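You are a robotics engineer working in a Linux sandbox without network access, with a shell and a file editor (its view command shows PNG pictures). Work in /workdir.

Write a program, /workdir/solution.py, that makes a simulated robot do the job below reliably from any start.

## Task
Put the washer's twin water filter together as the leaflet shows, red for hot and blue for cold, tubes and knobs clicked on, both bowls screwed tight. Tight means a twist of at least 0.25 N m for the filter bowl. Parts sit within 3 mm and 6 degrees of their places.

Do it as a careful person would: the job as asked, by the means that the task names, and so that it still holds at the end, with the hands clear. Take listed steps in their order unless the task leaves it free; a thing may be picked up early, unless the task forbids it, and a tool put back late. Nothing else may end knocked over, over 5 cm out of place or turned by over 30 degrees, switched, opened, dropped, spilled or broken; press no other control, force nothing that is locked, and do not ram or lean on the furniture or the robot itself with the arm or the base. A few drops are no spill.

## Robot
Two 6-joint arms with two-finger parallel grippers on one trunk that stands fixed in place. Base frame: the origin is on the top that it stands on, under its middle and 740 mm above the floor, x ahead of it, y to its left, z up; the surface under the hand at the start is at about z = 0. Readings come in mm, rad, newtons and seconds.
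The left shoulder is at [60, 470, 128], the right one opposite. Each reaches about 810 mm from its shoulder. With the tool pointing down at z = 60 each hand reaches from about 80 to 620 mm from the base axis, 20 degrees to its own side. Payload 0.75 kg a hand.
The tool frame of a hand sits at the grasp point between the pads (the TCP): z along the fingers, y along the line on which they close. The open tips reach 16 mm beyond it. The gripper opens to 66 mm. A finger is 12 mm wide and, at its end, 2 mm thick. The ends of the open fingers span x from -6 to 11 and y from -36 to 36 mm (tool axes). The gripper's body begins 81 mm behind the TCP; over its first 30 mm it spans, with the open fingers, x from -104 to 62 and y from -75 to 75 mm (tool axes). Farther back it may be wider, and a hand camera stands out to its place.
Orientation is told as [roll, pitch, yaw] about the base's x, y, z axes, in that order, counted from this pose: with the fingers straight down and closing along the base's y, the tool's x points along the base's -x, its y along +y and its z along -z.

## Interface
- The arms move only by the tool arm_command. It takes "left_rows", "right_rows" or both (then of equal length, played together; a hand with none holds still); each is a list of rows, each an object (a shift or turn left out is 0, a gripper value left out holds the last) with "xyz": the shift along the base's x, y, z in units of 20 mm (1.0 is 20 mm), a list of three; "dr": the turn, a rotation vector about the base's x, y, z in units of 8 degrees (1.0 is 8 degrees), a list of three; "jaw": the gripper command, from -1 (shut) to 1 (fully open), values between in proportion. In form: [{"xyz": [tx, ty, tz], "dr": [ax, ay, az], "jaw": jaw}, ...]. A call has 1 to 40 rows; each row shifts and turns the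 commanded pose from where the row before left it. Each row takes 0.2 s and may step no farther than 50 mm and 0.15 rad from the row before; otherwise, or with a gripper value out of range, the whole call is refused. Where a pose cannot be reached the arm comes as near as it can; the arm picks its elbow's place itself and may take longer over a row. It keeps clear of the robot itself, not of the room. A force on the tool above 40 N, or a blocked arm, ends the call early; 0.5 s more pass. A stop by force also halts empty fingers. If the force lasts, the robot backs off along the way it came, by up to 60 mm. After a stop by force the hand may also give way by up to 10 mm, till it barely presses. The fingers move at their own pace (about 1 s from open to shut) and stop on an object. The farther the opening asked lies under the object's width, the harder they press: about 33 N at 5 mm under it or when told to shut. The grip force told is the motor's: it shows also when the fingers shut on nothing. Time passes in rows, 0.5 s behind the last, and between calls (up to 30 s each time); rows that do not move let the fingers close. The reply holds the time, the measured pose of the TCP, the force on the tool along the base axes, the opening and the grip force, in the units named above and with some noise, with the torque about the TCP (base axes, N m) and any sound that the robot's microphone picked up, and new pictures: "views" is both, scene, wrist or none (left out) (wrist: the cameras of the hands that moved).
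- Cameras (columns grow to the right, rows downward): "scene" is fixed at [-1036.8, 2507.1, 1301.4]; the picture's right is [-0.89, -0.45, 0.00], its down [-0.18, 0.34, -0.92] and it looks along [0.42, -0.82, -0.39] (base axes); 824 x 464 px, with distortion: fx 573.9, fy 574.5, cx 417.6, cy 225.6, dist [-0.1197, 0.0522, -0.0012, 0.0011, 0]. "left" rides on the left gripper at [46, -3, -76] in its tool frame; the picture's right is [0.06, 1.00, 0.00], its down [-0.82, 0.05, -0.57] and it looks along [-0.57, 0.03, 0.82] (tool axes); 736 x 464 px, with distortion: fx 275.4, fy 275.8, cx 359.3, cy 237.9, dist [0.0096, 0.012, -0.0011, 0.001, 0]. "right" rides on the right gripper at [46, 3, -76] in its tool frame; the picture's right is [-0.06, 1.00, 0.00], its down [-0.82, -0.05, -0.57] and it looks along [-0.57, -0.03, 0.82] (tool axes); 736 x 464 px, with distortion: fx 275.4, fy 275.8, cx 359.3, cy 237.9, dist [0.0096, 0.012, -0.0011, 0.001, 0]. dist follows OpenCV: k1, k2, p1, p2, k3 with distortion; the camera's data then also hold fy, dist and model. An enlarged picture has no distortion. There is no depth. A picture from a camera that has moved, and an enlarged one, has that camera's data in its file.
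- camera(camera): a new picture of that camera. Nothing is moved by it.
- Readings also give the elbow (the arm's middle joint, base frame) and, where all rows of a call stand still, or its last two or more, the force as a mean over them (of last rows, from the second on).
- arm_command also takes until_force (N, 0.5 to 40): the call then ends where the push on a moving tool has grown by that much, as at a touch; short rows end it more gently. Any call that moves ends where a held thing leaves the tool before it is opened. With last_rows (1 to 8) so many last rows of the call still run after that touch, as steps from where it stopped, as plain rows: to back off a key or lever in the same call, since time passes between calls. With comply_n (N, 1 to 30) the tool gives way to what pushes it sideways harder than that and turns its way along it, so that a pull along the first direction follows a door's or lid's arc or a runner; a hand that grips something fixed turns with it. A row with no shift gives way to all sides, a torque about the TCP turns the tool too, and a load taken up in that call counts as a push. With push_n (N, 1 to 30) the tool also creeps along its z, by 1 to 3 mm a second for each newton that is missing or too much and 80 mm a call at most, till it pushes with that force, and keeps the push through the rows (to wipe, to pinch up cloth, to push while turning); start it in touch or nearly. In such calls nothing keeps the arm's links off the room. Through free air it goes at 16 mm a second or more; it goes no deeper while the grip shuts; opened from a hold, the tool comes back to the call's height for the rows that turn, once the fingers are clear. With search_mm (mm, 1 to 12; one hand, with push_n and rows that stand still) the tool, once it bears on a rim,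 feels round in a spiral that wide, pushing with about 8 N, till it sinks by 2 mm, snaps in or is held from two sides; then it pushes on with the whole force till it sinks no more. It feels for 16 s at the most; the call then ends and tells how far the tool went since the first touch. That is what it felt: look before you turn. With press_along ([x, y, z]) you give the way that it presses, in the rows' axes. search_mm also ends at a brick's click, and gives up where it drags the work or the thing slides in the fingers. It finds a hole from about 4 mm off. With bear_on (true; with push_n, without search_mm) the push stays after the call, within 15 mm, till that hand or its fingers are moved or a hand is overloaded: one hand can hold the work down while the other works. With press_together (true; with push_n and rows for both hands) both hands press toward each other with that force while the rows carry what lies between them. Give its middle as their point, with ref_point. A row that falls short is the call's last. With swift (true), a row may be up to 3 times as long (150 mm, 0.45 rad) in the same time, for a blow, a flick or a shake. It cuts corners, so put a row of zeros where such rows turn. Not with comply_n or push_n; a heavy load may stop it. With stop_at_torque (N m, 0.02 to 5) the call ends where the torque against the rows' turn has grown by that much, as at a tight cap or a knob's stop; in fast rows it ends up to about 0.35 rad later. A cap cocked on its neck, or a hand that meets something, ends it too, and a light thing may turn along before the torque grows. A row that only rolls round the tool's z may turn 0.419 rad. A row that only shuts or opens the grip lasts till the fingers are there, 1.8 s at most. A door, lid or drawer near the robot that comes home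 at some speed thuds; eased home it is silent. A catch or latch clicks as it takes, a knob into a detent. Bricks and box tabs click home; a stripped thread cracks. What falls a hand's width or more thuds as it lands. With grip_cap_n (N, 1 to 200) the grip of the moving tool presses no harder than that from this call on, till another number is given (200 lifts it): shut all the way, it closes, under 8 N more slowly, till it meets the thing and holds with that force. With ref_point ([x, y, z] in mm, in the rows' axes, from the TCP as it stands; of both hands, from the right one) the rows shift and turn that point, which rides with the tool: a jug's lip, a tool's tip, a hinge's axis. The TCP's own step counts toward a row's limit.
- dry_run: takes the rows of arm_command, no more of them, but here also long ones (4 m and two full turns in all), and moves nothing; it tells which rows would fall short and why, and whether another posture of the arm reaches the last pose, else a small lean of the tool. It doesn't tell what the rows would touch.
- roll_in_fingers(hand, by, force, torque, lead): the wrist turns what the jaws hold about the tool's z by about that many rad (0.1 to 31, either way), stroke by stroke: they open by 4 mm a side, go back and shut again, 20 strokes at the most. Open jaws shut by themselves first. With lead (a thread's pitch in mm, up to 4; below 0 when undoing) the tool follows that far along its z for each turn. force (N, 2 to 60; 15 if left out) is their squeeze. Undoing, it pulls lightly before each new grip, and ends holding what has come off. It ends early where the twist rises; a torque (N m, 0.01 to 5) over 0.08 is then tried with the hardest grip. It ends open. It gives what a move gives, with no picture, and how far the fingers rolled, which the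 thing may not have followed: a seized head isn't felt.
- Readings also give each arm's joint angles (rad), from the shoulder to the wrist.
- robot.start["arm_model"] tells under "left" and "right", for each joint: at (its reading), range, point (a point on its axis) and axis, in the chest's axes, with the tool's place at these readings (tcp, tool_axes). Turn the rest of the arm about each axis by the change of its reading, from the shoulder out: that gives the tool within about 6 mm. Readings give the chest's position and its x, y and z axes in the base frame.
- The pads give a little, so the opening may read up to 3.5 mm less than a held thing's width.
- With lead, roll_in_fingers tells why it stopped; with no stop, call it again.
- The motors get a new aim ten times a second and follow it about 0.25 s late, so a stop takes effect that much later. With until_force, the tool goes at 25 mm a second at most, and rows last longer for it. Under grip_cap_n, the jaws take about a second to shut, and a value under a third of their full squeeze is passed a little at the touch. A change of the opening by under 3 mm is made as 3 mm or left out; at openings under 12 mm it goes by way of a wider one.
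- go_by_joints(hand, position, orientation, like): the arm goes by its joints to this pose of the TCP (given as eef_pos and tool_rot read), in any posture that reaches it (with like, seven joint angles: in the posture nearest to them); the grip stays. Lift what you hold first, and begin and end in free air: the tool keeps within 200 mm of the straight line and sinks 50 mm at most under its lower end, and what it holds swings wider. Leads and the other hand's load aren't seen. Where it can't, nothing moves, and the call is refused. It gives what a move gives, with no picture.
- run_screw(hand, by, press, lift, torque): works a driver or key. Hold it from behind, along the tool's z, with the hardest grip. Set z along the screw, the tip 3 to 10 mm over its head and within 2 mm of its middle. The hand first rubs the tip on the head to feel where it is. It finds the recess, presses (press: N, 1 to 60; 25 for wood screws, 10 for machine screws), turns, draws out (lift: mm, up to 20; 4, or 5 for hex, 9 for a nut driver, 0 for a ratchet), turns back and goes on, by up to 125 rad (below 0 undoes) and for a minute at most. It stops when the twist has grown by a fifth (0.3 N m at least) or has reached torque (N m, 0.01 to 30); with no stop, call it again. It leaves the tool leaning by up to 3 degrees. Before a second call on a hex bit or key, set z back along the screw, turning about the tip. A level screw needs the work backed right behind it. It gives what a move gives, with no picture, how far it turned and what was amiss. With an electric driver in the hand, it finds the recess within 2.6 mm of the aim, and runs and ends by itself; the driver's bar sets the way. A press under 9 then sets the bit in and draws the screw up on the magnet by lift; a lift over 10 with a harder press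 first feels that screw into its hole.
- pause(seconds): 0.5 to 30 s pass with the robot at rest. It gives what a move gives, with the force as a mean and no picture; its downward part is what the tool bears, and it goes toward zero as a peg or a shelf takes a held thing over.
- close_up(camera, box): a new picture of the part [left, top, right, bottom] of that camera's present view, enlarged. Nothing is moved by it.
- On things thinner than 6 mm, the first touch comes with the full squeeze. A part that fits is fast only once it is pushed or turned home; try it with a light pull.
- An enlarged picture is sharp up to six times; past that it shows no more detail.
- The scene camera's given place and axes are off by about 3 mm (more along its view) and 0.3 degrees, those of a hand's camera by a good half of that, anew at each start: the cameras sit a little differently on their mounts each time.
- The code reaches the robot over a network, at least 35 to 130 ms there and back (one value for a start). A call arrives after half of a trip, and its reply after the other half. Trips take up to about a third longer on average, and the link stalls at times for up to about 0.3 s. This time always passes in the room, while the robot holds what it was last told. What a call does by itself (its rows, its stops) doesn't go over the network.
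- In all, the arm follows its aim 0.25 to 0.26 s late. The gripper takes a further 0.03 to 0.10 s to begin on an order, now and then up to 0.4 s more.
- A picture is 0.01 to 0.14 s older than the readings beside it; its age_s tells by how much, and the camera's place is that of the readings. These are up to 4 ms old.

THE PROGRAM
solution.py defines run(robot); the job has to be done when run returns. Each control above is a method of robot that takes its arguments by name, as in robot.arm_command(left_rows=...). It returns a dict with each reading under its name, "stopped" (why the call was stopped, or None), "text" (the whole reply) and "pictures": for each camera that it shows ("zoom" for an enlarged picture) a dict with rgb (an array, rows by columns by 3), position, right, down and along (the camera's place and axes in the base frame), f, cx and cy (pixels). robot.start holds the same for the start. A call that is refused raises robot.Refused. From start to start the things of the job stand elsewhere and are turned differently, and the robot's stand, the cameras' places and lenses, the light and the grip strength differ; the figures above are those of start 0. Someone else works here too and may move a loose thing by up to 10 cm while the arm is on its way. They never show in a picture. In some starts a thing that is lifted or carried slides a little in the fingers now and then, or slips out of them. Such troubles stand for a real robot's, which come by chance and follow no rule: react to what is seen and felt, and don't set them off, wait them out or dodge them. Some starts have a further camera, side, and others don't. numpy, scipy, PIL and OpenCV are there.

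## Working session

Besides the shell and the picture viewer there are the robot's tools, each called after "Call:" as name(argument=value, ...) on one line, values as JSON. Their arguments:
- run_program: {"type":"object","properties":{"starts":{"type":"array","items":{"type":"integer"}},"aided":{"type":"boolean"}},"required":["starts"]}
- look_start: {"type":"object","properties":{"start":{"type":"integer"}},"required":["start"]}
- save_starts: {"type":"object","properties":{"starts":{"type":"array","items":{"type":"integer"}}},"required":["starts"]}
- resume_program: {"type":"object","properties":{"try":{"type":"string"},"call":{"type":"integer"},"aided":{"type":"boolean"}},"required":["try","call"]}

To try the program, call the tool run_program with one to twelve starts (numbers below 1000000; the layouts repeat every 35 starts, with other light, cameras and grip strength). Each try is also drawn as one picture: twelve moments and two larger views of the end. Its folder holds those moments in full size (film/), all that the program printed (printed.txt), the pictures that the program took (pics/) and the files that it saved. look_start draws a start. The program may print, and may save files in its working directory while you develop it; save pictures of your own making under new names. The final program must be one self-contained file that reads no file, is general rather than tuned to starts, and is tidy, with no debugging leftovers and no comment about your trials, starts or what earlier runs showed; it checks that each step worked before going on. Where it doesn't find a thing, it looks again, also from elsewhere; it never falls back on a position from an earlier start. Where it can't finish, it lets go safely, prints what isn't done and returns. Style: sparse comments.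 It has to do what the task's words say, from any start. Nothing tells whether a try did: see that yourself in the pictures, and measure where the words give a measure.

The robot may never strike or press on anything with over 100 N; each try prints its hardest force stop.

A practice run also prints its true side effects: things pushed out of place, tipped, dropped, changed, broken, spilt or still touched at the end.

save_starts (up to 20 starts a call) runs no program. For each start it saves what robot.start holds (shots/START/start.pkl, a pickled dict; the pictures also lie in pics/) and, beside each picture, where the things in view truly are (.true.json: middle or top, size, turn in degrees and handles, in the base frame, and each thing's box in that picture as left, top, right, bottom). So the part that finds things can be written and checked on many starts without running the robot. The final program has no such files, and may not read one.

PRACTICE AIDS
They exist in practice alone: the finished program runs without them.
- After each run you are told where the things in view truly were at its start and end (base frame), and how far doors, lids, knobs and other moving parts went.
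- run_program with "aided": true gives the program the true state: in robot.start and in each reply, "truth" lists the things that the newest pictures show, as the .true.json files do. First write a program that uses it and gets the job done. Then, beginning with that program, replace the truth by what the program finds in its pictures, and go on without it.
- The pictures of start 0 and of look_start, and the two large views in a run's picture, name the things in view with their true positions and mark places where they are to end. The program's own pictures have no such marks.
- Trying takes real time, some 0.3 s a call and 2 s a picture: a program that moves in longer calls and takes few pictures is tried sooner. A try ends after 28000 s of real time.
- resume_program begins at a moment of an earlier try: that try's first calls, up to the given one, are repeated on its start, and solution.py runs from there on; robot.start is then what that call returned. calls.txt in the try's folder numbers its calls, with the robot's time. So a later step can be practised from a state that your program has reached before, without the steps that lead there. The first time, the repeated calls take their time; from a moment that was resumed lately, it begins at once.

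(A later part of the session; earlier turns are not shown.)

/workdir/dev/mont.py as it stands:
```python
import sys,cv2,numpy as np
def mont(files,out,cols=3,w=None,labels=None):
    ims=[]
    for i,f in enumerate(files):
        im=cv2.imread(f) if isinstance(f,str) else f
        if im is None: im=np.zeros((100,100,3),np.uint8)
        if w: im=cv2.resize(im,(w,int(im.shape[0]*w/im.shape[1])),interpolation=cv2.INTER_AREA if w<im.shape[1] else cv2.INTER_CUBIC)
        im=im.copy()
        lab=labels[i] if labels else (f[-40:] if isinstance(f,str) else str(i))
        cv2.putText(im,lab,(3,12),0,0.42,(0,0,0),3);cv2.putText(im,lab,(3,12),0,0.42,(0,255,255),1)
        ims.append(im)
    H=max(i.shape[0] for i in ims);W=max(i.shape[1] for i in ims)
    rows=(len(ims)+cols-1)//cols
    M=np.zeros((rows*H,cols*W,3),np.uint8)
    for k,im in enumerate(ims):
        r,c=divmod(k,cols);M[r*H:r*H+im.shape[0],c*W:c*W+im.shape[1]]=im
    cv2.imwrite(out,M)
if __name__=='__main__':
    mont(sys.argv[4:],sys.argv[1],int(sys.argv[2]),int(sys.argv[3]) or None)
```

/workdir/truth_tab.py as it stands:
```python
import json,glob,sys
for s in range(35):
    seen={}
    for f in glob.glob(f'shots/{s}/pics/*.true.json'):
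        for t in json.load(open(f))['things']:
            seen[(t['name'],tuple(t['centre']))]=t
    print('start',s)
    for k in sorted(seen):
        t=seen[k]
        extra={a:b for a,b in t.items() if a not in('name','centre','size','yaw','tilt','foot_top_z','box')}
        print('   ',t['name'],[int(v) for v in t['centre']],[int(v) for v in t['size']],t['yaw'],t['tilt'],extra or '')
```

```bash
cd /workdir; cat src/b_vision.py; cat src/c_find.py
```

```text
# Colour features, on pictures scaled so that the table is (1, 1, 1). Each peaks on its own material.
RED, BLUE, BRASS = np.array([1.0, -1, 0]), np.array([-1.0, 0, 1]), np.array([1.0, 0, -1])
BLACK, PLATE = np.array([-0.33, -0.33, -0.33]), np.array([-1.0, -0.3, 0.7])

# A solid is a cylinder: foot, axis, radius, length.
Solid = namedtuple("Solid", "foot axis radius length")
# Outline points with their tangents, the way to the side where the feature is lower, and the feature.
Outline = namedtuple("Outline", "points tangents outward features")


def moved(T, s):
    return Solid(apply(T, s.foot), T[:3, :3] @ s.axis, s.radius, s.length)


def blocked(eye, points, solids, beyond=1.0):
    """Which sight lines from the eye, up to `beyond` times the way to the points, pass through a solid."""
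    hit = np.zeros(len(points), bool)
    d = points - eye
    for s in solids:
        e = eye - s.foot
        ez, dz = e @ s.axis, d @ s.axis + 1e-9
        er, dr = e - ez * s.axis, d - dz[:, None] * s.axis
        a, b = (dr * dr).sum(1) + 1e-9, dr @ er
        disc = b * b - a * (er @ er - s.radius ** 2)
        root = np.sqrt(np.maximum(disc, 0))
        ends = np.sort([-ez / dz, (s.length - ez) / dz], axis=0)
        near = np.maximum(np.maximum((-b - root) / a, ends[0]), 0)
        far = np.minimum(np.minimum((-b + root) / a, ends[1]), beyond)
        hit |= (disc > 0) & (near < far)
    return hit


def join(parts):
    return Outline(*(np.concatenate(column) for column in zip(*parts)))


def subset(outline, keep):
    return Outline(*(column[keep] for column in outline))


def segment(a, b, outward, feature, step=4.0):
    a, b = np.array(a, float), np.array(b, float)
    n = max(2, int(norm(b - a) / step))
    ones = np.ones((n, 1))
    return Outline(a + (np.arange(n)[:, None] + 0.5) / n * (b - a), ones * unit(b - a), ones * outward, ones * feature)


def lathe(profile, eye, step=3.0):
    """Visible edges of a body of revolution about z.

    The profile runs anticlockwise through (radius, height, feature of the face that follows).
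    """
    parts, faces = [], []
    for (r0, z0, feature), (r1, z1, _) in zip(profile, profile[1:]):
        faces.append((unit([z1 - z0, r0 - r1]), unit([r1 - r0, z1 - z0]), feature))
    heading, away = np.arctan2(eye[1], eye[0]), np.hypot(eye[0], eye[1]) + 1e-9
    for i, (r, z, _) in enumerate(profile[:-1]):
        normal, along, feature = faces[i]
        if feature is not None and abs(normal[0]) > 1e-6:
            c = (r - (eye[2] - z) * normal[1] / normal[0]) / away
            for a in (heading + np.arccos(c), heading - np.arccos(c)) if abs(c) < 1 else ():
                e = np.array([np.cos(a), np.sin(a), 0])
                r1, z1 = profile[i + 1][:2]
                if np.hypot(r1 - r, z1 - z) > step:
                    parts.append(segment(r * e + z * Z, r1 * e + z1 * Z, normal[0] * e + normal[1] * Z, feature, step))
        if i == 0:
            continue
        a = np.linspace(0, 2 * np.pi, max(12, int(2 * np.pi * r / step)), endpoint=False)
        e = np.c_[np.cos(a), np.sin(a), 0 * a]
        points, tangents = r * e + z * Z, np.c_[-e[:, 1], e[:, 0], 0 * a]
        pair = faces[i - 1], faces[i]
        front = [((n[0] * e + n[1] * Z) * (eye - points)).sum(1) > 0 for n, _, _ in pair]
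        convex = pair[0][1] @ pair[1][0] > 0
        for k, sign in ((0, 1), (1, -1)):
            _, way, own = pair[k]
            other = pair[1 - k][2]
            if own is None:
                continue
            keep = front[k] & ~front[1 - k] & convex
            if other is None:
                keep = keep | (front[0] & front[1])
            outward = sign * (way[0] * e + way[1] * Z)
            parts.append(subset(Outline(points, tangents, outward, np.tile(own, (len(a), 1))), keep))
    return join(parts)


def carried(T, outline):
    R = T[:3, :3]
    return Outline(apply(T, outline.points), outline.tangents @ R.T, outline.outward @ R.T, outline.features)


# The manifold's frame lies under the middle of its plate, x towards COLD, y away from the labels.
HEAD, VALVE = 58.0, 128.0
SHOULDER, NECK_TOP, SPIGOT_TOP, STEM_TOP = 41.0, 61.0, 56.5, 59.0
SIDES = {"red": -1, "blue": 1}
LABEL = (32.5, 147.5, -56.4, -35.4)


def brass_solids():
    solids = []
    for s in (-1, 1):
        solids += [Solid(np.array([s * HEAD, 0, 10]), Z, 31, 29.5), Solid(np.array([s * HEAD, 0, 39]), Z, 23.6, 22),
                   Solid(np.array([s * VALVE, 0, 10]), Z, 15.9, 25), Solid(np.array([s * VALVE, 0, 35]), Z, 10, 11),
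                   Solid(np.array([s * HEAD, 0, 25.2]), s * X, 11.3, 100),
                   Solid(np.array([s * HEAD, 0, 25.2]), Y, 11.3, 58)]
    return solids


BRASS_SOLIDS = brass_solids()


def manifold_outline(eye):
    plate, brass = [], []
    for n, half, across in ((X, 160, 60), (-X, 160, 60), (Y, 60, 160), (-Y, 60, 160)):
        middle = n * (half - 0.6) + Z * (0.6 if eye @ n > half else 9.4)
        side = np.cross(Z, n) * (across - 3)
        plate.append(segment(middle - side, middle + side, unit(n + (-Z if eye @ n > half else Z)), PLATE, 5))
    u0, u1, v0, v1 = LABEL
    for s, feature in ((-1, RED), (1, BLUE)):
        a, b, c, d = (np.array([s * u, v, 10.2]) for u, v in ((u0, v0), (u1, v0), (u1, v1), (u0, v1)))
        plate += [segment(a, b, -Y, feature, 3), segment(b, c, s * X, feature, 2),
                  segment(c, d, Y, feature, 3), segment(d, a, -s * X, feature, 2)]
    for s in BRASS_SOLIDS:
        T = frame(turn_onto(Z, s.axis), s.foot)
        profile = [(0, 0, BRASS), (s.radius, 0, BRASS), (s.radius, s.length, BRASS), (0, s.length, None)]
        brass.append(carried(T, lathe(profile, apply(inv(T), eye))))
    plate, brass = join(plate), join(brass)
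    slim = [Solid(s.foot + 0.5 * s.axis, s.axis, s.radius - 0.5, s.length - 1) for s in BRASS_SOLIDS]
    wide = [s._replace(radius=s.radius + 1) for s in BRASS_SOLIDS]
    return join([subset(plate, ~blocked(eye, plate.points, wide)),
                 subset(brass, ~blocked(eye, brass.points, slim, 3))])


def finger(points, side, opening):
    return (np.array(points, float) + [0, opening / 2, 0]) * [1, side, 1]


FINGER_SHADOW = [(9.3, -0.5, 16.8), (-1.4, -0.3, 16.8), (-36, 9.4, -78), (-36, 300, -78), (25.9, 300, -43),
                 (25.9, 17, -43)]
FINGER_EDGES = [((9.93, 1.2, 12.87), (18.24, 20.97, -30.34), X + Z), ((7.4, -0.1, 16.63), (1.5, -0.15, 16.63), -Y),
                ((-3.08, 0.36, 12.09), (-26.3, 6.87, -51.44), -Y)]


def finger_outline(opening):
    return join([segment(*finger((a, b), side, opening), outward * [1, side, 1], BLACK, 1.5)
                 for a, b, outward in FINGER_EDGES for side in (-1, 1)])


Fit = namedtuple("Fit", "pose support seen information")


class Shot:
    """A hand camera's picture. Poses of models are given in the camera's frame."""

    def __init__(self, picture, tone, mount, opening):
        self.image = cv2.GaussianBlur(picture["rgb"].astype(np.float32), (0, 0), 0.8) / np.float32(tone)
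        self.focal = np.array([picture["f"], picture.get("fy", picture["f"])], float)
        self.centre = np.array([picture["cx"], picture["cy"]], float)
        self.dist = np.array(picture.get("dist", np.zeros(5)), float)
        self.free = np.ones(self.image.shape[:2], np.uint8)
        for side in (-1, 1):
            corners = self.pinhole(apply(inv(mount), finger(FINGER_SHADOW, side, opening)))
            cv2.fillPoly(self.free, [np.round(corners).astype(np.int32)], 0)
        self.free = cv2.erode(self.free, np.ones((7, 7), np.uint8), borderValue=0)

    def pinhole(self, P):
        return P[:, :2] / np.maximum(P[:, 2:], 1) * self.focal + self.centre

    def project(self, P):
        P = np.reshape(P, (-1, 3))
        x, y = np.clip(P[:, :2] / np.maximum(P[:, 2:], 1e-3), -3, 3).T
        k1, k2, p1, p2, k3 = self.dist
        r = x * x + y * y
        gain = 1 + r * (k1 + r * (k2 + r * k3))
        u = x * gain + 2 * p1 * x * y + p2 * (r + 2 * x * x)
        v = y * gain + p1 * (r + 2 * y * y) + 2 * p2 * x * y
        return np.c_[u, v] * self.focal + self.centre

    def rays(self, pixels):
        K = np.array([[self.focal[0], 0, self.centre[0]], [0, self.focal[1], self.centre[1]], [0, 0, 1]])
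        xy = cv2.undistortPoints(np.array(pixels, float).reshape(-1, 1, 2), K, self.dist).reshape(-1, 2)
        return unit(np.c_[xy, np.ones(len(xy))])

    @staticmethod
    def sample(image, pixels, mode=cv2.INTER_LINEAR):
        grid = np.float32(pixels if pixels.ndim == 3 else pixels[:, None])
        values = cv2.remap(image, grid, None, mode, borderValue=0)
        return values if pixels.ndim == 3 else values[:, 0]

    def shows(self, P):
        return (self.sample(self.free, self.project(P), cv2.INTER_NEAREST) > 0) & (np.reshape(P, (-1, 3))[:, 2] > 15)

    def edges(self, outline_of, pose, reach, solids=(), least=0.02):
        """The model's outline points in view, their normals in the picture, and where an edge was found on each."""
        eye = inv(pose)[:3, 3]
        outline = outline_of(eye)
        P = apply(pose, outline.points)
        if len(P):
            keep = self.shows(P) & ~blocked(np.zeros(3), P, solids)
            outline, P = subset(outline, keep), P[keep]
        if len(P) < 5:
            return None
        at = self.project(P)
        tangent = unit(self.project(P + 0.1 * outline.tangents @ pose[:3, :3].T) - at)
        normal = np.c_[tangent[:, 1], -tangent[:, 0]]
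        normal *= np.sign(((self.project(P + 0.1 * outline.outward @ pose[:3, :3].T) - at) * normal).sum(1))[:, None]
        steps = np.arange(-reach - 1.5, reach + 1.6, 0.5)
        lines = at[:, None] + normal[:, None] * steps[:, None]
        colours = sum(self.sample(self.image, lines + k * tangent[:, None]) for k in (-1.2, 0, 1.2)) / 3
        values = (colours * outline.features[:, None]).sum(2)
        fall = (values[:, :-4] - values[:, 4:]) / 2
        fall *= self.sample(self.free, lines[:, 2:-2], cv2.INTER_NEAREST)
        before, here, after, steps = fall[:, :-2], fall[:, 1:-1], fall[:, 2:], steps[3:-3]
        merit = np.where((here >= before) & (here > after), here, 0) * np.exp(-0.7 * (steps / reach) ** 2)
        rows, best = np.arange(len(P)), merit.argmax(1)
        a, b, c = before[rows, best], here[rows, best], after[rows, best]
        gap = steps[best] + 0.25 * np.clip((a - c) / (a - 2 * b + c - 1e-9), -1, 1)
        strength = np.where(merit[rows, best] > 0, np.clip(b / least - 1, 0, 1), 0)
        return outline.points, normal, at + normal * gap[:, None], strength

    def align(self, outline_of, pose, prior, reaches, solids=(), least=0.02, start=None):
        """Moves a model from `start` onto the picture's edges; `prior` ties it to `pose` in its own axes."""
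        expected, pose = pose, pose if start is None else start
        for reach in reaches:
            found = self.edges(outline_of, pose, reach, solids, least)
            if found is None:
                return Fit(expected, 0.0, 0, np.zeros((6, 6)))
            points, normal, target, strength = found
            for scale in (0.6 * reach, 0.4 * reach, 0.3 * reach):
                P = apply(pose, points)
                miss = ((self.project(P) - target) * normal).sum(1)
                pull = np.c_[normal, -(normal * P[:, :2]).sum(1) / P[:, 2]] * self.focal[0] / P[:, 2:] @ pose[:3, :3]
                J = np.c_[pull, np.cross(points, pull)]
                weight = strength / (1 + (miss / scale) ** 2) ** 2 / (1 + 0.1 * reach ** 2)
                information = J.T @ (J * weight[:, None])
                away = offset(inv(expected) @ pose)
                pose = pose @ nudge(-np.linalg.solve(information + prior, J.T @ (weight * miss) + prior @ away))
        return Fit(pose, float(np.mean(strength * (np.abs(miss) < 1.2))), len(points), information)


def ramp(value, low, high):
    return np.clip((value - low) / (high - low), 0, 1)


def materials(shot):
    """How much each pixel looks like each material, from 0 to 1."""
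    r, g, b = cv2.split(cv2.GaussianBlur(shot.image, (0, 0), 0.6) + 0.04)
    light, cool = (r + g + b) / 3, b / r
    red, blue = ramp(r / g, 1.8, 2.3) * ramp(b / g, 0.7, 0.9), ramp(cool, 1.8, 2.3)
    maps = {"red": red, "blue": blue,
            "brass": ramp(b / g, 0.8, 0.65) * ramp(r / g, 2.0, 1.7),
            "grey": ramp(cool, 1.1, 1.2) * (1 - blue),
            "table": ramp(np.abs(np.log(cool)), 0.16, 0.1) * ramp(light, 0.3, 0.42)}
    return {name: np.float32(value * shot.free) for name, value in maps.items()}


def search_manifold(shot, camera):
    """The manifold's rough place in the base frame, from a top view of the picture."""
    cell, corner, half = 5.0, np.array([-250.0, -600.0]), 38
    xy = np.stack(np.meshgrid(np.arange(190), np.arange(240)), -1) * cell + corner
    points = apply(inv(camera), np.c_[xy.reshape(-1, 2), np.full(xy.size // 2, 10.0)])
    seen = materials(shot)
    layers = cv2.GaussianBlur(cv2.merge([seen["red"], seen["blue"], seen["grey"] + seen["brass"] - seen["table"]]),
                              (0, 0), 1.5)
    top = shot.sample(layers, shot.project(points).reshape(xy.shape))
    top *= (points[:, 2] > 20).reshape(xy.shape[:2] + (1,))
    dx, dy = np.meshgrid(*[np.arange(-half, half + 1) * cell] * 2)
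    best = (-np.inf, None)
    for yaw in np.arange(0, 360, 4) * DEG:
        u, v = dx * np.cos(yaw) + dy * np.sin(yaw), dy * np.cos(yaw) - dx * np.sin(yaw)
        label = (abs(u) > LABEL[0]) & (abs(u) < LABEL[1]) & (v > LABEL[2]) & (v < LABEL[3])
        plate, rim = (abs(u) < 160) & (abs(v) < 60), (abs(u) < 175) & (abs(v) < 75)
        template = np.dstack([6 * (label & (u < 0)), 6 * (label & (u > 0)), (plate & ~label) - 0.7 * (rim & ~plate)])
        _, score, _, at = cv2.minMaxLoc(cv2.matchTemplate(top, np.float32(template), cv2.TM_CCORR))
        if score > best[0]:
            best = score, frame(rot(Z * yaw), np.r_[corner + (np.array(at) + half) * cell, 0])
    return best
```

```bash
cd /workdir; cat dev/base.py; cat dev/vis.py; cat dev/t3.py; cat dev/e3.py
```

```text
import numpy as np, cv2, json, pickle, time, os
from scipy.spatial.transform import Rotation as Rot
R0=np.diag([-1.,1,-1])
def rv(v): return Rot.from_rotvec(v).as_matrix()
def lg(R): return Rot.from_matrix(R).as_rotvec()
def pose(r,h): return np.array(r[h+'_eef_pos'],float), Rot.from_euler('xyz',r[h+'_tool_rot']).as_matrix()@R0
class Log:
    def __init__(s,robot):
        s.r=robot; s.log=[]; s.start=robot.start; s.Refused=robot.Refused; s.add('start',{},robot.start); s.last=robot.start
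    def add(s,n,a,r):
        d={k:v for k,v in r.items() if k!='pictures'}
        d['pictures']={c:{k:v for k,v in p.items() if k!='rgb'} for c,p in r.get('pictures',{}).items()}
        s.log.append((n,a,d))
    def save(s): pickle.dump(s.log,open('log.pkl','wb'))
    def __getattr__(s,n):
        def f(**a):
            r=getattr(s.r,n)(**a); s.add(n,a,r)
            if 'left_eef_pos' in r: s.last=r
            return r
        return f
def rows_to(p0,R0_,p1,R1,step=40,astep=0.14,jaw=None):
    d=np.array(p1)-p0; w=lg(R1@R0_.T)
    n=max(1,int(np.ceil(max(np.linalg.norm(d)/step,np.linalg.norm(w)/astep))))
    row={'xyz':list(d/n/20),'dr':list(np.degrees(w)/n/8)}
    if jaw is not None: row['jaw']=jaw
    return [dict(row) for _ in range(n)]
def ori(yaw=0,pitch=0,roll=0): return Rot.from_euler('xyz',[roll,pitch,yaw],degrees=True).as_matrix()@R0
np.set_printoptions(precision=2,suppress=True,linewidth=200)
class Kin:
    def __init__(s,start,h):
        m=start['arm_model'][h]; k=[0,1,3,4,5,6]
        s.at=np.array(m['at'])[k]; s.rng=np.array(m['range'])[k]
        s.pt=np.array(m['point'])[k]; ax=np.array(m['axis'])[k]; s.ax=ax/np.linalg.norm(ax,axis=1)[:,None]
        s.tcp=np.array(m['tcp']); u,_,vt=np.linalg.svd(np.array(m['tool_axes']).T); s.R=u@vt
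        s.c=np.array([0,0,128.])
    def fk(s,q,jac=False):
        R=np.eye(3); t=s.c.copy(); P=[];A=[]
        for i in range(6):
            P.append(R@s.pt[i]+t); A.append(R@s.ax[i])
            Ri=cv2.Rodrigues(s.ax[i]*(q[i]-s.at[i]))[0]
            t=t+R@(s.pt[i]-Ri@s.pt[i]); R=R@Ri
        p=R@s.tcp+t; R=R@s.R
        if not jac: return p,R
        A=np.array(A); return p,R,np.vstack([np.cross(A,p-np.array(P)).T,A.T])
    def ik(s,p,R,q):
        q=np.array(q,float)
        for it in range(60):
            p1,R1,J=s.fk(q,True); e=np.r_[p-p1,200*lg(R@R1.T)]; J[3:]*=200
            if np.abs(e).max()<1e-3: return q
            dq=np.linalg.solve(J.T@J+4*np.eye(6),J.T@e); q+=dq*min(1,0.3/np.abs(dq).max())
        return None
def jq(r,h): return np.array(r[h+'_joint angles'])[[0,1,3,4,5,6]]
def proj(pic,X):
    X=np.asarray(X,float).reshape(-1,3)-pic['position']
    x,y,z=X@pic['right'],X@pic['down'],X@pic['along']; x=x/z;y=y/z
    if 'dist' in pic:
        k1,k2,p1,p2,k3=pic['dist']; r=x*x+y*y; f=1+k1*r+k2*r*r+k3*r**3
        x,y=x*f+2*p1*x*y+p2*(r+2*x*x),y*f+p1*(r+2*y*y)+2*p2*x*y
    return np.c_[x*pic['f']+pic['cx'],y*pic.get('fy',pic['f'])+pic['cy']]
class Ex:
    def __init__(s,robot):
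        s.rb=Log(robot); s.cmd={h:pose(robot.start,h) for h in('left','right')}; s.t0=time.time()
    def show(s,tag,h):
        r=s.rb.last; p,R=pose(r,h)
        print(tag,'t',r['clock'],'p',p,'dp',p-s.cmd[h][0],'dr',np.degrees(lg(R@s.cmd[h][1].T)),'F',r[h+'_force'],r[h+'_wrist_torque'],'w',r[h+'_grip_width'],r[h+'_grasp_force'],r['stopped'] or '')
    def go(s,h,p,R=None,step=40,astep=0.14,jaw=None,**a):
        R=s.cmd[h][1] if R is None else R
        rows=rows_to(*s.cmd[h],p,R,step,astep,jaw); s.cmd[h]=(np.array(p,float),R)
        while rows:
            r=s.rb.arm_command(**{h+'_rows':rows[:40]},**a); rows=rows[40:]
            if r['stopped']: print('STOP',r['stopped']); break
        return r
    def look(s,h,T,yaw,pitch,d,off=18,zooms=()):
        R=ori(yaw,pitch); a=np.radians(off); v=R@np.array([-np.sin(a),0,np.cos(a)])
        p=np.array(T)-v*d-R@np.array([46,0,-76.])
        r=s.go(h,p,R); s.show('look',h); r=s.rb.camera(camera=h); pic=r['pictures'][h]
        for X,w in zooms:
            u=proj(pic,X)[0]; u[0]=np.clip(u[0],w,736-w); u[1]=np.clip(u[1],w*.63,464-w*.63)
            s.rb.close_up(camera=h,box=[int(u[0]-w),int(u[1]-w*.63),int(u[0]+w),int(u[1]+w*.63)])
def jrows(K,q0,q1,step=45,astep=.14):
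    n=1
    while True:
        P=[K.fk(q0+(q1-q0)*t) for t in np.linspace(0,1,n+1)]
        d=[(b[0]-a[0],lg(b[1]@a[1].T)) for a,b in zip(P,P[1:])]
        m=max(max(np.linalg.norm(a)/step,np.linalg.norm(b)/astep) for a,b in d)
        if m<=1: return [{'xyz':list(a/20),'dr':list(np.degrees(b)/8)} for a,b in d]
        n=int(np.ceil(n*m))
import sys,glob,json,pickle,os
sys.path.insert(0,'/workdir/dev')
from mont import mont
_src=''.join(open(f).read() for f in sorted(glob.glob('/workdir/src/[a-z]_*.py')))
exec(compile(_src,'/workdir/built.py','exec'),globals()); open('/workdir/built.py','w').write(_src)
np.set_printoptions(precision=2,suppress=True,linewidth=220)
def load(f):
    f=f.replace('.png','').replace('.json','')
    p=json.load(open(f+'.json')); p={k:(np.array(v) if isinstance(v,list) else v) for k,v in p.items()}
    p['rgb']=cv2.imread(f+'.png')[...,::-1].copy(); p['name']=f; return p
def campose(p): return frame(squared(np.c_[p['right'],p['down'],p['along']]),p['position'])
def toolpose(r,h):
    a=r[h+'_tool_rot']; return frame(rot(Z*a[2])@rot(Y*a[1])@rot(X*a[0])@DOWN,r[h+'_eef_pos'])
def overlay(shot,items,sc=1,mask=True,tone=140):
    im=np.clip(shot.image*np.array([1,.92,.72])*tone,0,255).astype(np.uint8)[...,::-1]
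    im=cv2.resize(im,None,fx=sc,fy=sc,interpolation=cv2.INTER_CUBIC)
    if mask:
        cs,_=cv2.findContours(cv2.resize(shot.free,None,fx=sc,fy=sc,interpolation=cv2.INTER_NEAREST),cv2.RETR_LIST,cv2.CHAIN_APPROX_SIMPLE); cv2.drawContours(im,cs,-1,(255,0,255),1)
    for it in items:
        f,pose=it[:2]; e=shot.edges(f,pose,2,it[2] if len(it)>2 else (),it[3] if len(it)>3 else .02)
        if e is None: continue
        u=shot.project(apply(pose,e[0])); miss=np.abs(((u-e[2])*e[1]).sum(1))
        for p,s,m in zip(u,e[3],miss): cv2.circle(im,tuple(np.round(((p+.5)*sc-.5)*16).astype(int).tolist()),14,(0,255,0) if s>.5 and m<1.2 else (0,0,255),-1,cv2.LINE_AA,4)
    return im
def runshots(d):
    """(hand, reply, picture) for every hand picture of a logged run"""
    L=pickle.load(open(d+'/log.pkl','rb')); files={h:sorted(glob.glob(f'{d}/pics/*_{h}.png')) for h in('left','right')}; k={'left':0,'right':0}; last=None
    for n,a,r in L:
        if 'left_eef_pos' in r: last=r
        for h in r['pictures']:
            if h in k: yield h,last,files[h][k[h]]; k[h]+=1
from vis import *
from base import Kin,jq
C=pickle.load(open('dev/cal.pkl','rb'))
for (d,h),(m,R) in list(C.items())[2:5]:
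    L=pickle.load(open(d+'/log.pkl','rb')); t=[t for t in L[0][2]['truth'] if 'manifold' in t['name']][0]
    M=frame(rot(Z*t['yaw']*DEG),flat(t['centre'])); K=Kin(L[0][2],h); print(d,h)
    for r,cam,f,fn in R[:13]:
        T=M@inv(f[0])@inv(m); Tr=toolpose(r,h); q=jq(r,h); q0=K.ik(Tr[:3,3],Tr[:3,:3],q); q1=K.ik(T[:3,3],T[:3,:3],q)
        print(q,(T[:3,3]-Tr[:3,3]).round(1),(rotvec(T[:3,:3]@Tr[:3,:3].T)/DEG).round(1),((q1-q0)*1000).round(0))
def run(robot):
    E=Ex(robot); rb=E.rb; rng=np.random.default_rng(int(robot.start['left_eef_pos'][0]*10))
    M=[t for t in robot.start['truth']['things'] if 'manifold' in t['name']][0] if isinstance(robot.start['truth'],dict) else [t for t in robot.start['truth'] if 'manifold' in t['name']][0]
    c=np.array(M['centre']); 
    for h,s in(('left',1),('right',-1)):
        p=E.cmd[h][0].copy(); p[2]=300; p[:2]=[250,s*300]; E.go(h,p,ori())
    for h,s in(('left',1),('right',-1)): E.go(h,[290,s*480,280],ori())
    for h,s in(('left',1),('right',-1)):
        K=Kin(robot.start,h)
        for j in(1,.75,.5,.15,-.5,-1):
            rb.arm_command(**{h+'_rows':[{'jaw':j}]*3},views='wrist')
        rb.arm_command(**{h+'_rows':[{'jaw':1}]*3})
        q=K.ik(*E.cmd[h],jq(rb.last,h)); q00=q.copy(); n=0
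        while n<18:
            R=rv([0,0,rng.uniform(-3.1,3.1)])@ori(0,rng.uniform(-25,25),rng.uniform(-15,15)) if n%2 else ori(rng.uniform(-180,180))
            a=np.radians(rng.uniform(5,22)); v=R@np.array([-np.sin(a),0,np.cos(a)])
            T=c+rng.uniform(-1,1,3)*[40,80,0]; p=T-v*rng.uniform(170,320)-R@np.array([46,0,-76.])
            if p[2]<140 or p[0]>400 or p[0]<130: continue
            q1=K.ik(p,R,q)
            if q1 is None or (q1<K.rng[:,0]+.15).any() or (q1>K.rng[:,1]-.15).any() or q1[2]<.55 or abs(q1[5]-q[5])>2.5: continue
            if min(K.fk(q+(q1-q)*t)[0][2] for t in np.linspace(0,1,9))<135: continue
            r=rb.arm_command(**{h+'_rows':jrows(K,q,q1)},views='wrist'); q=q1; n+=1
            if r['stopped']: print(r['stopped']); return rb.save()
        rb.arm_command(**{h+'_rows':jrows(K,q,q00)})
    rb.save()
```

View /workdir/start0/pics/000_scene.png

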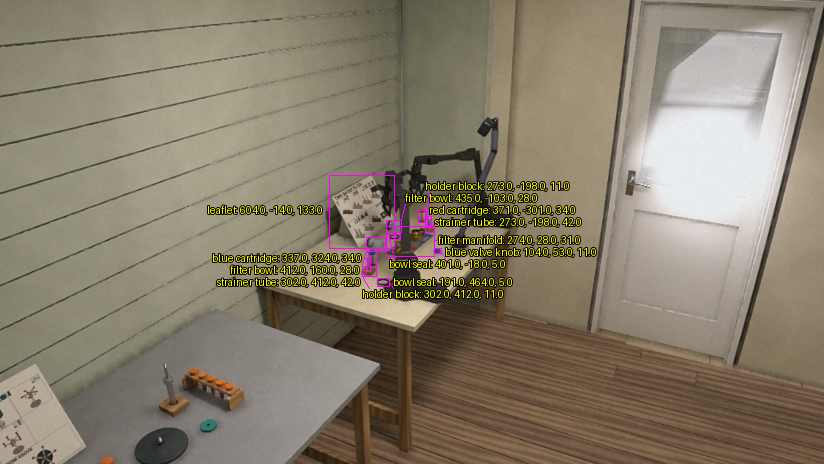

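```bash
cd /workdir; cat dev/t2.py; python3 truth_tab.py | head -60; ls runs runs/006_start4/pics | head -120; ls pics
```

```text
from vis import *
import time
res={}; out=[]
for d in sorted(glob.glob('runs/007_*')):
    S=list(runshots(d))
    for h in('left','right'):
        ss=[s for s in S if s[0]==h]; p=load(ss[1][2]); r=ss[1][1]; tone=np.median(p['rgb'][:170].reshape(-1,3),0)
        p=load(ss[0][2]); r=ss[0][1]; m0=inv(toolpose(r,h))@campose(p); s=Shot(p,tone,m0,r[h+'_grip_width']); s.free[:]=1
        f=s.align(lambda e:finger_outline(r[h+'_grip_width']),inv(m0),spread(2,2,2,.2,.2,.2),(20,12,6,3,2),least=.03); m=inv(f.pose); print(d,h,'mount',m[:3,3]-m0[:3,3],f.support)
        R=[]
        for _,r,fn in ss[7:]:
            p=load(fn); s=Shot(p,tone,m,r[h+'_grip_width']); cam=campose(p); t0=time.time()
            sc,M=search_manifold(s,cam); t1=time.time()
            f=s.align(manifold_outline,inv(cam)@M,spread(20,20,20,4,4,4),(12,9,6,4,3,2,2),least=.012)
            R.append((r,cam,f,fn)); print(int(sc),'%.2f'%f.support,f.seen,end=' | ')
            if f.support<.62 and len(out)<12: out.append(overlay(s,[(manifold_outline,f.pose,(),.012)]))
        print(t1-t0,time.time()-t1); res[d,h]=(m,R)
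pickle.dump({k:(m,[(r,c,tuple(f),fn) for r,c,f,fn in R]) for k,(m,R) in res.items()},open('dev/cal.pkl','wb'))
mont(out,'dev/m.png',3,620)
start 0
    blue cartridge [337, 324, 34] [38, 38, 68] -54.0 0 
    blue valve knob [104, 53, 11] [36, 36, 21] 6.0 0 
    bowl seal [191, 464, 5] [58, 57, 9] 85.0 0 
    bowl seal [401, -18, 5] [58, 57, 9] 168.0 0 
    filter bowl [412, 160, 28] [57, 55, 91] -103.0 90 
    filter bowl [435, -103, 28] [57, 55, 91] -87.0 90 
    filter manifold [274, 28, 31] [320, 120, 61] -91.0 0 
    holder block [273, -198, 11] [52, 52, 22] -65.0 0 
    holder block [302, 412, 11] [52, 52, 22] -87.0 0 
    leaflet [604, -14, 133] [420, 193, 265] -88.0 0 
    red cartridge [371, -301, 34] [38, 38, 68] -92.0 0 
    strainer tube [273, -198, 42] [16, 16, 84] -65.0 0 
    strainer tube [302, 412, 42] [16, 16, 84] -87.0 0 
start 1
    blue cartridge [384, 197, 34] [38, 38, 68] -4.0 0 
    blue valve knob [390, -294, 11] [36, 36, 21] 115.0 0 
    bowl seal [205, 392, 5] [58, 57, 9] -7.0 0 
    bowl seal [517, -305, 5] [58, 57, 9] 154.0 0 
    filter bowl [416, 361, 28] [57, 55, 91] -149.0 90 
    filter bowl [454, -47, 28] [57, 55, 91] -120.0 90 
    filter manifold [239, 25, 31] [320, 120, 61] -88.0 0 
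    holder block [261, 280, 11] [52, 52, 22] -57.0 0 
    holder block [426, -184, 11] [52, 52, 22] -122.0 0 
    leaflet [640, 34, 133] [420, 193, 265] -92.0 0 
    red cartridge [254, -238, 34] [38, 38, 68] -44.0 0 
    red valve knob [407, 254, 11] [36, 36, 21] 82.0 0 
    strainer tube [261, 280, 42] [16, 16, 84] -57.0 0 
    strainer tube [426, -184, 42] [16, 16, 84] -122.0 0 
start 2
    blue cartridge [216, 399, 34] [38, 38, 68] 131.0 0 
    blue valve knob [252, -195, 11] [36, 36, 21] -104.0 0 
    bowl seal [112, -207, 5] [58, 57, 9] -96.0 0 
    bowl seal [202, 300, 5] [58, 57, 9] -136.0 0 
    filter bowl [391, 61, 28] [57, 55, 91] -174.0 90 
    filter bowl [445, -353, 28] [57, 55, 91] 57.0 90 
    filter manifold [262, 24, 31] [320, 120, 61] -89.0 0 
    holder block [255, -405, 11] [52, 52, 22] -99.0 0 
    holder block [353, 314, 11] [52, 52, 22] -83.0 0 
    leaflet [588, 27, 133] [420, 193, 265] -96.0 0 
    red cartridge [420, -233, 34] [38, 38, 68] 26.0 0 
    red valve knob [98, -22, 11] [36, 36, 21] 146.0 0 
    strainer tube [255, -405, 42] [16, 16, 84] -99.0 0 
    strainer tube [353, 314, 42] [16, 16, 84] -83.0 0 
start 3
    blue cartridge [365, 398, 34] [38, 38, 68] 7.0 0 
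    blue valve knob [577, -243, 11] [36, 36, 21] -82.0 0 
    bowl seal [334, -265, 5] [58, 57, 9] -13.0 0 
    filter bowl [394, 141, 28] [57, 55, 91] -165.0 90 
    filter bowl [410, 13, 28] [57, 55, 91] -127.0 90 
    filter manifold [266, -40, 31] [320, 120, 61] 91.0 0 
    holder block [248, -265, 11] [52, 52, 22] -111.0 0 
    holder block [445, 405, 11] [52, 52, 22] -83.0 0 
    leaflet [615, 112, 133] [420, 193, 265] -85.0 0 
    red cartridge [249, -407, 34] [38, 38, 68] 164.0 0 
    red valve knob [194, 359, 11] [36, 36, 21] -113.0 0 
    strainer tube [248, -265, 42] [16, 16, 84] -111.0 0 
    strainer tube [445, 405, 42] [16, 16, 84] -83.0 0 
start 4
    blue cartridge [281, 387, 34] [38, 38, 68] 42.0 0 
runs:
003_start1
004_start6
005_start4
006_start4
007_start1
007_start14
007_start20
007_start3

runs/006_start4/pics:
000_left.json
000_left.png
000_right.json
000_right.png
000_scene.json
000_scene.png
000_side.json
000_side.png
003_left.json
003_left.png
004_zoom.json
004_zoom.png
005_zoom.json
005_zoom.png
007_left.json
007_left.png
008_zoom.json
008_zoom.png
009_zoom.json
009_zoom.png
013_left.json
013_left.png
014_zoom.json
014_zoom.png
015_zoom.json
015_zoom.png
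019_left.json
019_left.png
020_zoom.json
020_zoom.png
022_left.json
022_left.png
023_zoom.json
023_zoom.png
024_zoom.json
024_zoom.png
028_left.json
028_left.png
029_zoom.json
029_zoom.png
031_left.json
031_left.png
032_zoom.json
032_zoom.png
036_left.json
036_left.png
037_zoom.json
037_zoom.png
040_left.json
040_left.png
041_zoom.json
041_zoom.pngTraceback (most recent call last):
  File "/workdir/truth_tab.py", line 11, in <module>
    print('   ',t['name'],[int(v) for v in t['centre']],[int(v) for v in t['size']],t['yaw'],t['tilt'],extra or '')
    ~~~~~^^^^^^^^^^^^^^^^^^^^^^^^^^^^^^^^^^^^^^^^^^^^^^^^^^^^^^^^^^^^^^^^^^^^^^^^^^^^^^^^^^^^^^^^^^^^^^^^^^^^^^^^^^
BrokenPipeError: [Errno 32] Broken pipe
```

```bash
cd /workdir; P=runs/006_start4/pics; python3 dev/mont.py dev/m.png 2 736 $P/029_zoom.png $P/032_zoom.png $P/037_zoom.png $P/041_zoom.png $P/020_zoom.png $P/023_zoom.png; ls runs/003_start1/pics runs/004_start6/pics runs/005_start4/pics | grep png
```

```text
000_left.png
000_right.png
000_scene.png
000_side.png
000_left.png
000_right.png
000_scene.png
001_zoom.png
002_zoom.png
003_zoom.png
004_zoom.png
000_left.png
000_right.png
000_scene.png
000_side.png
057_left.png
058_left.png
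059_left.png
060_left.png
062_left.png
063_left.png
064_left.png
066_left.png
```

View /workdir/dev/m.png

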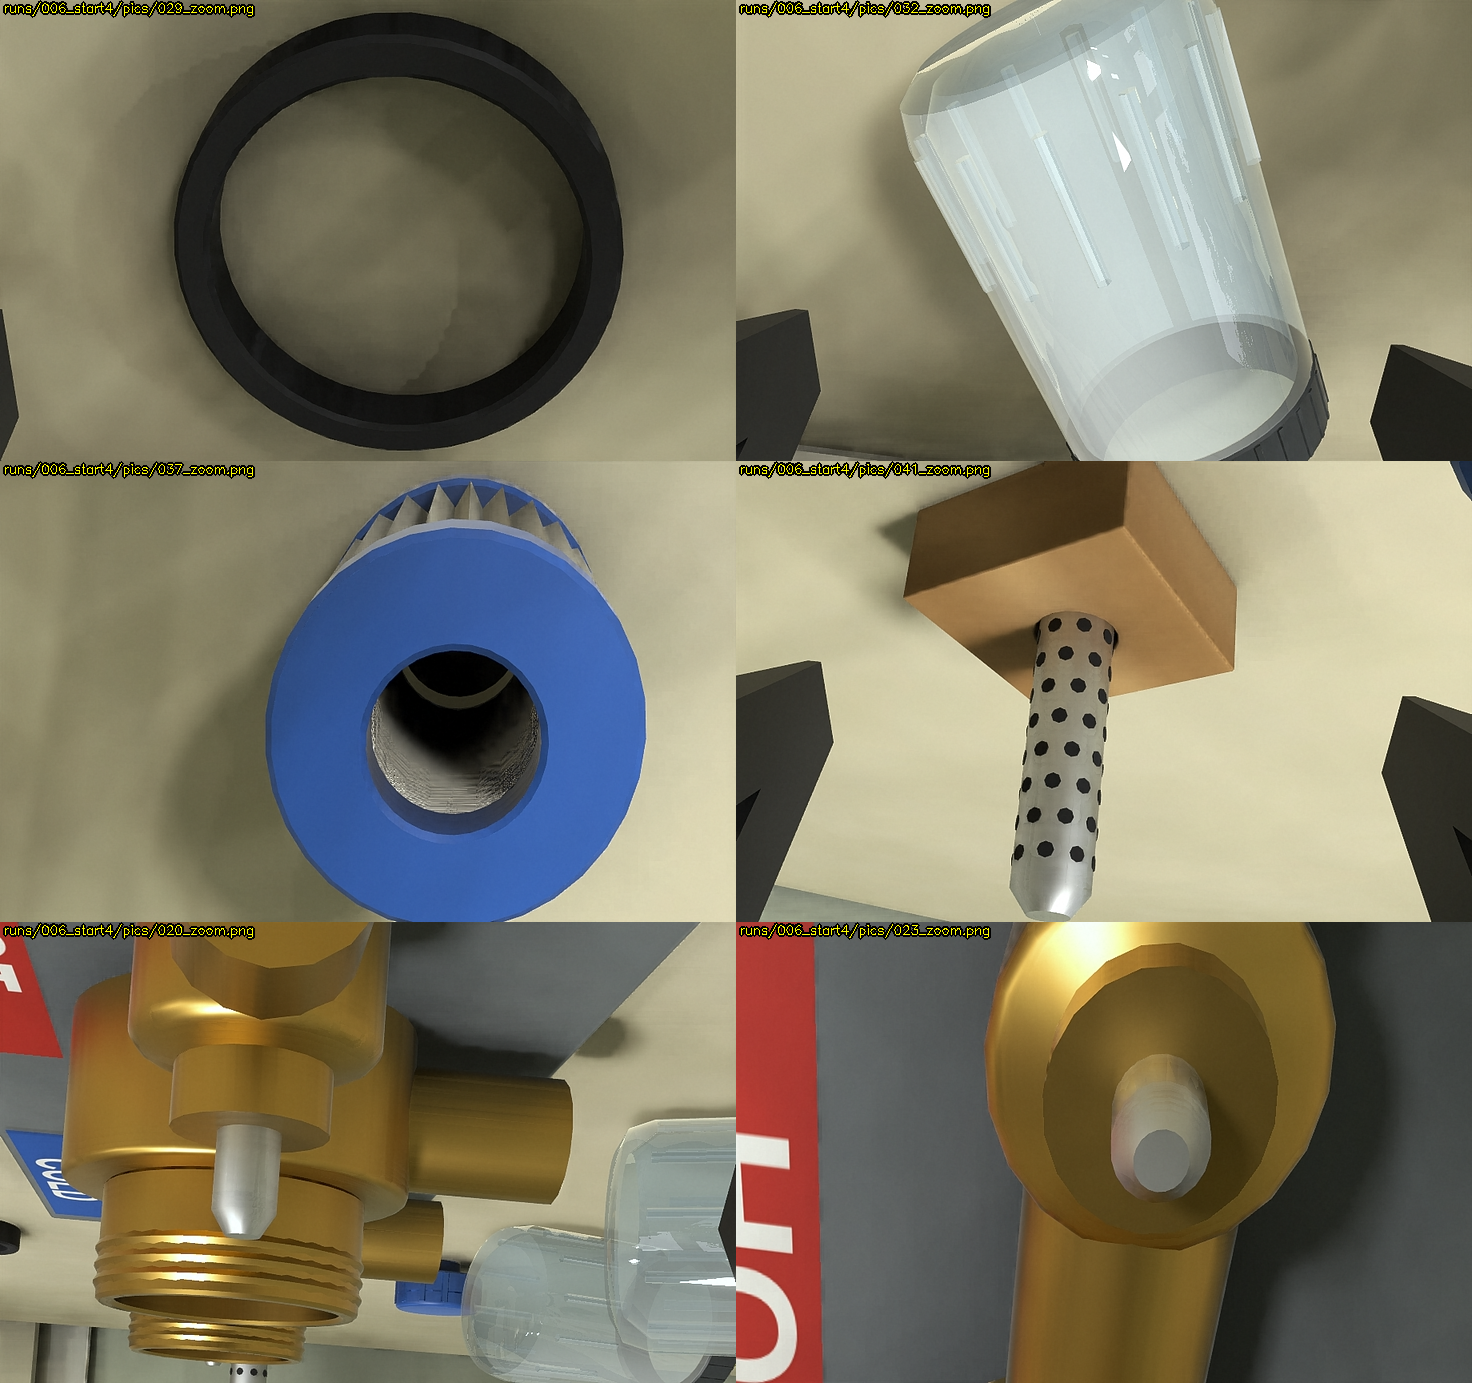

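```bash
cd /workdir; P=runs/004_start6/pics; python3 dev/mont.py dev/m.png 2 736 $P/001_zoom.png $P/002_zoom.png $P/003_zoom.png $P/004_zoom.png
```

```text
(no output)
```

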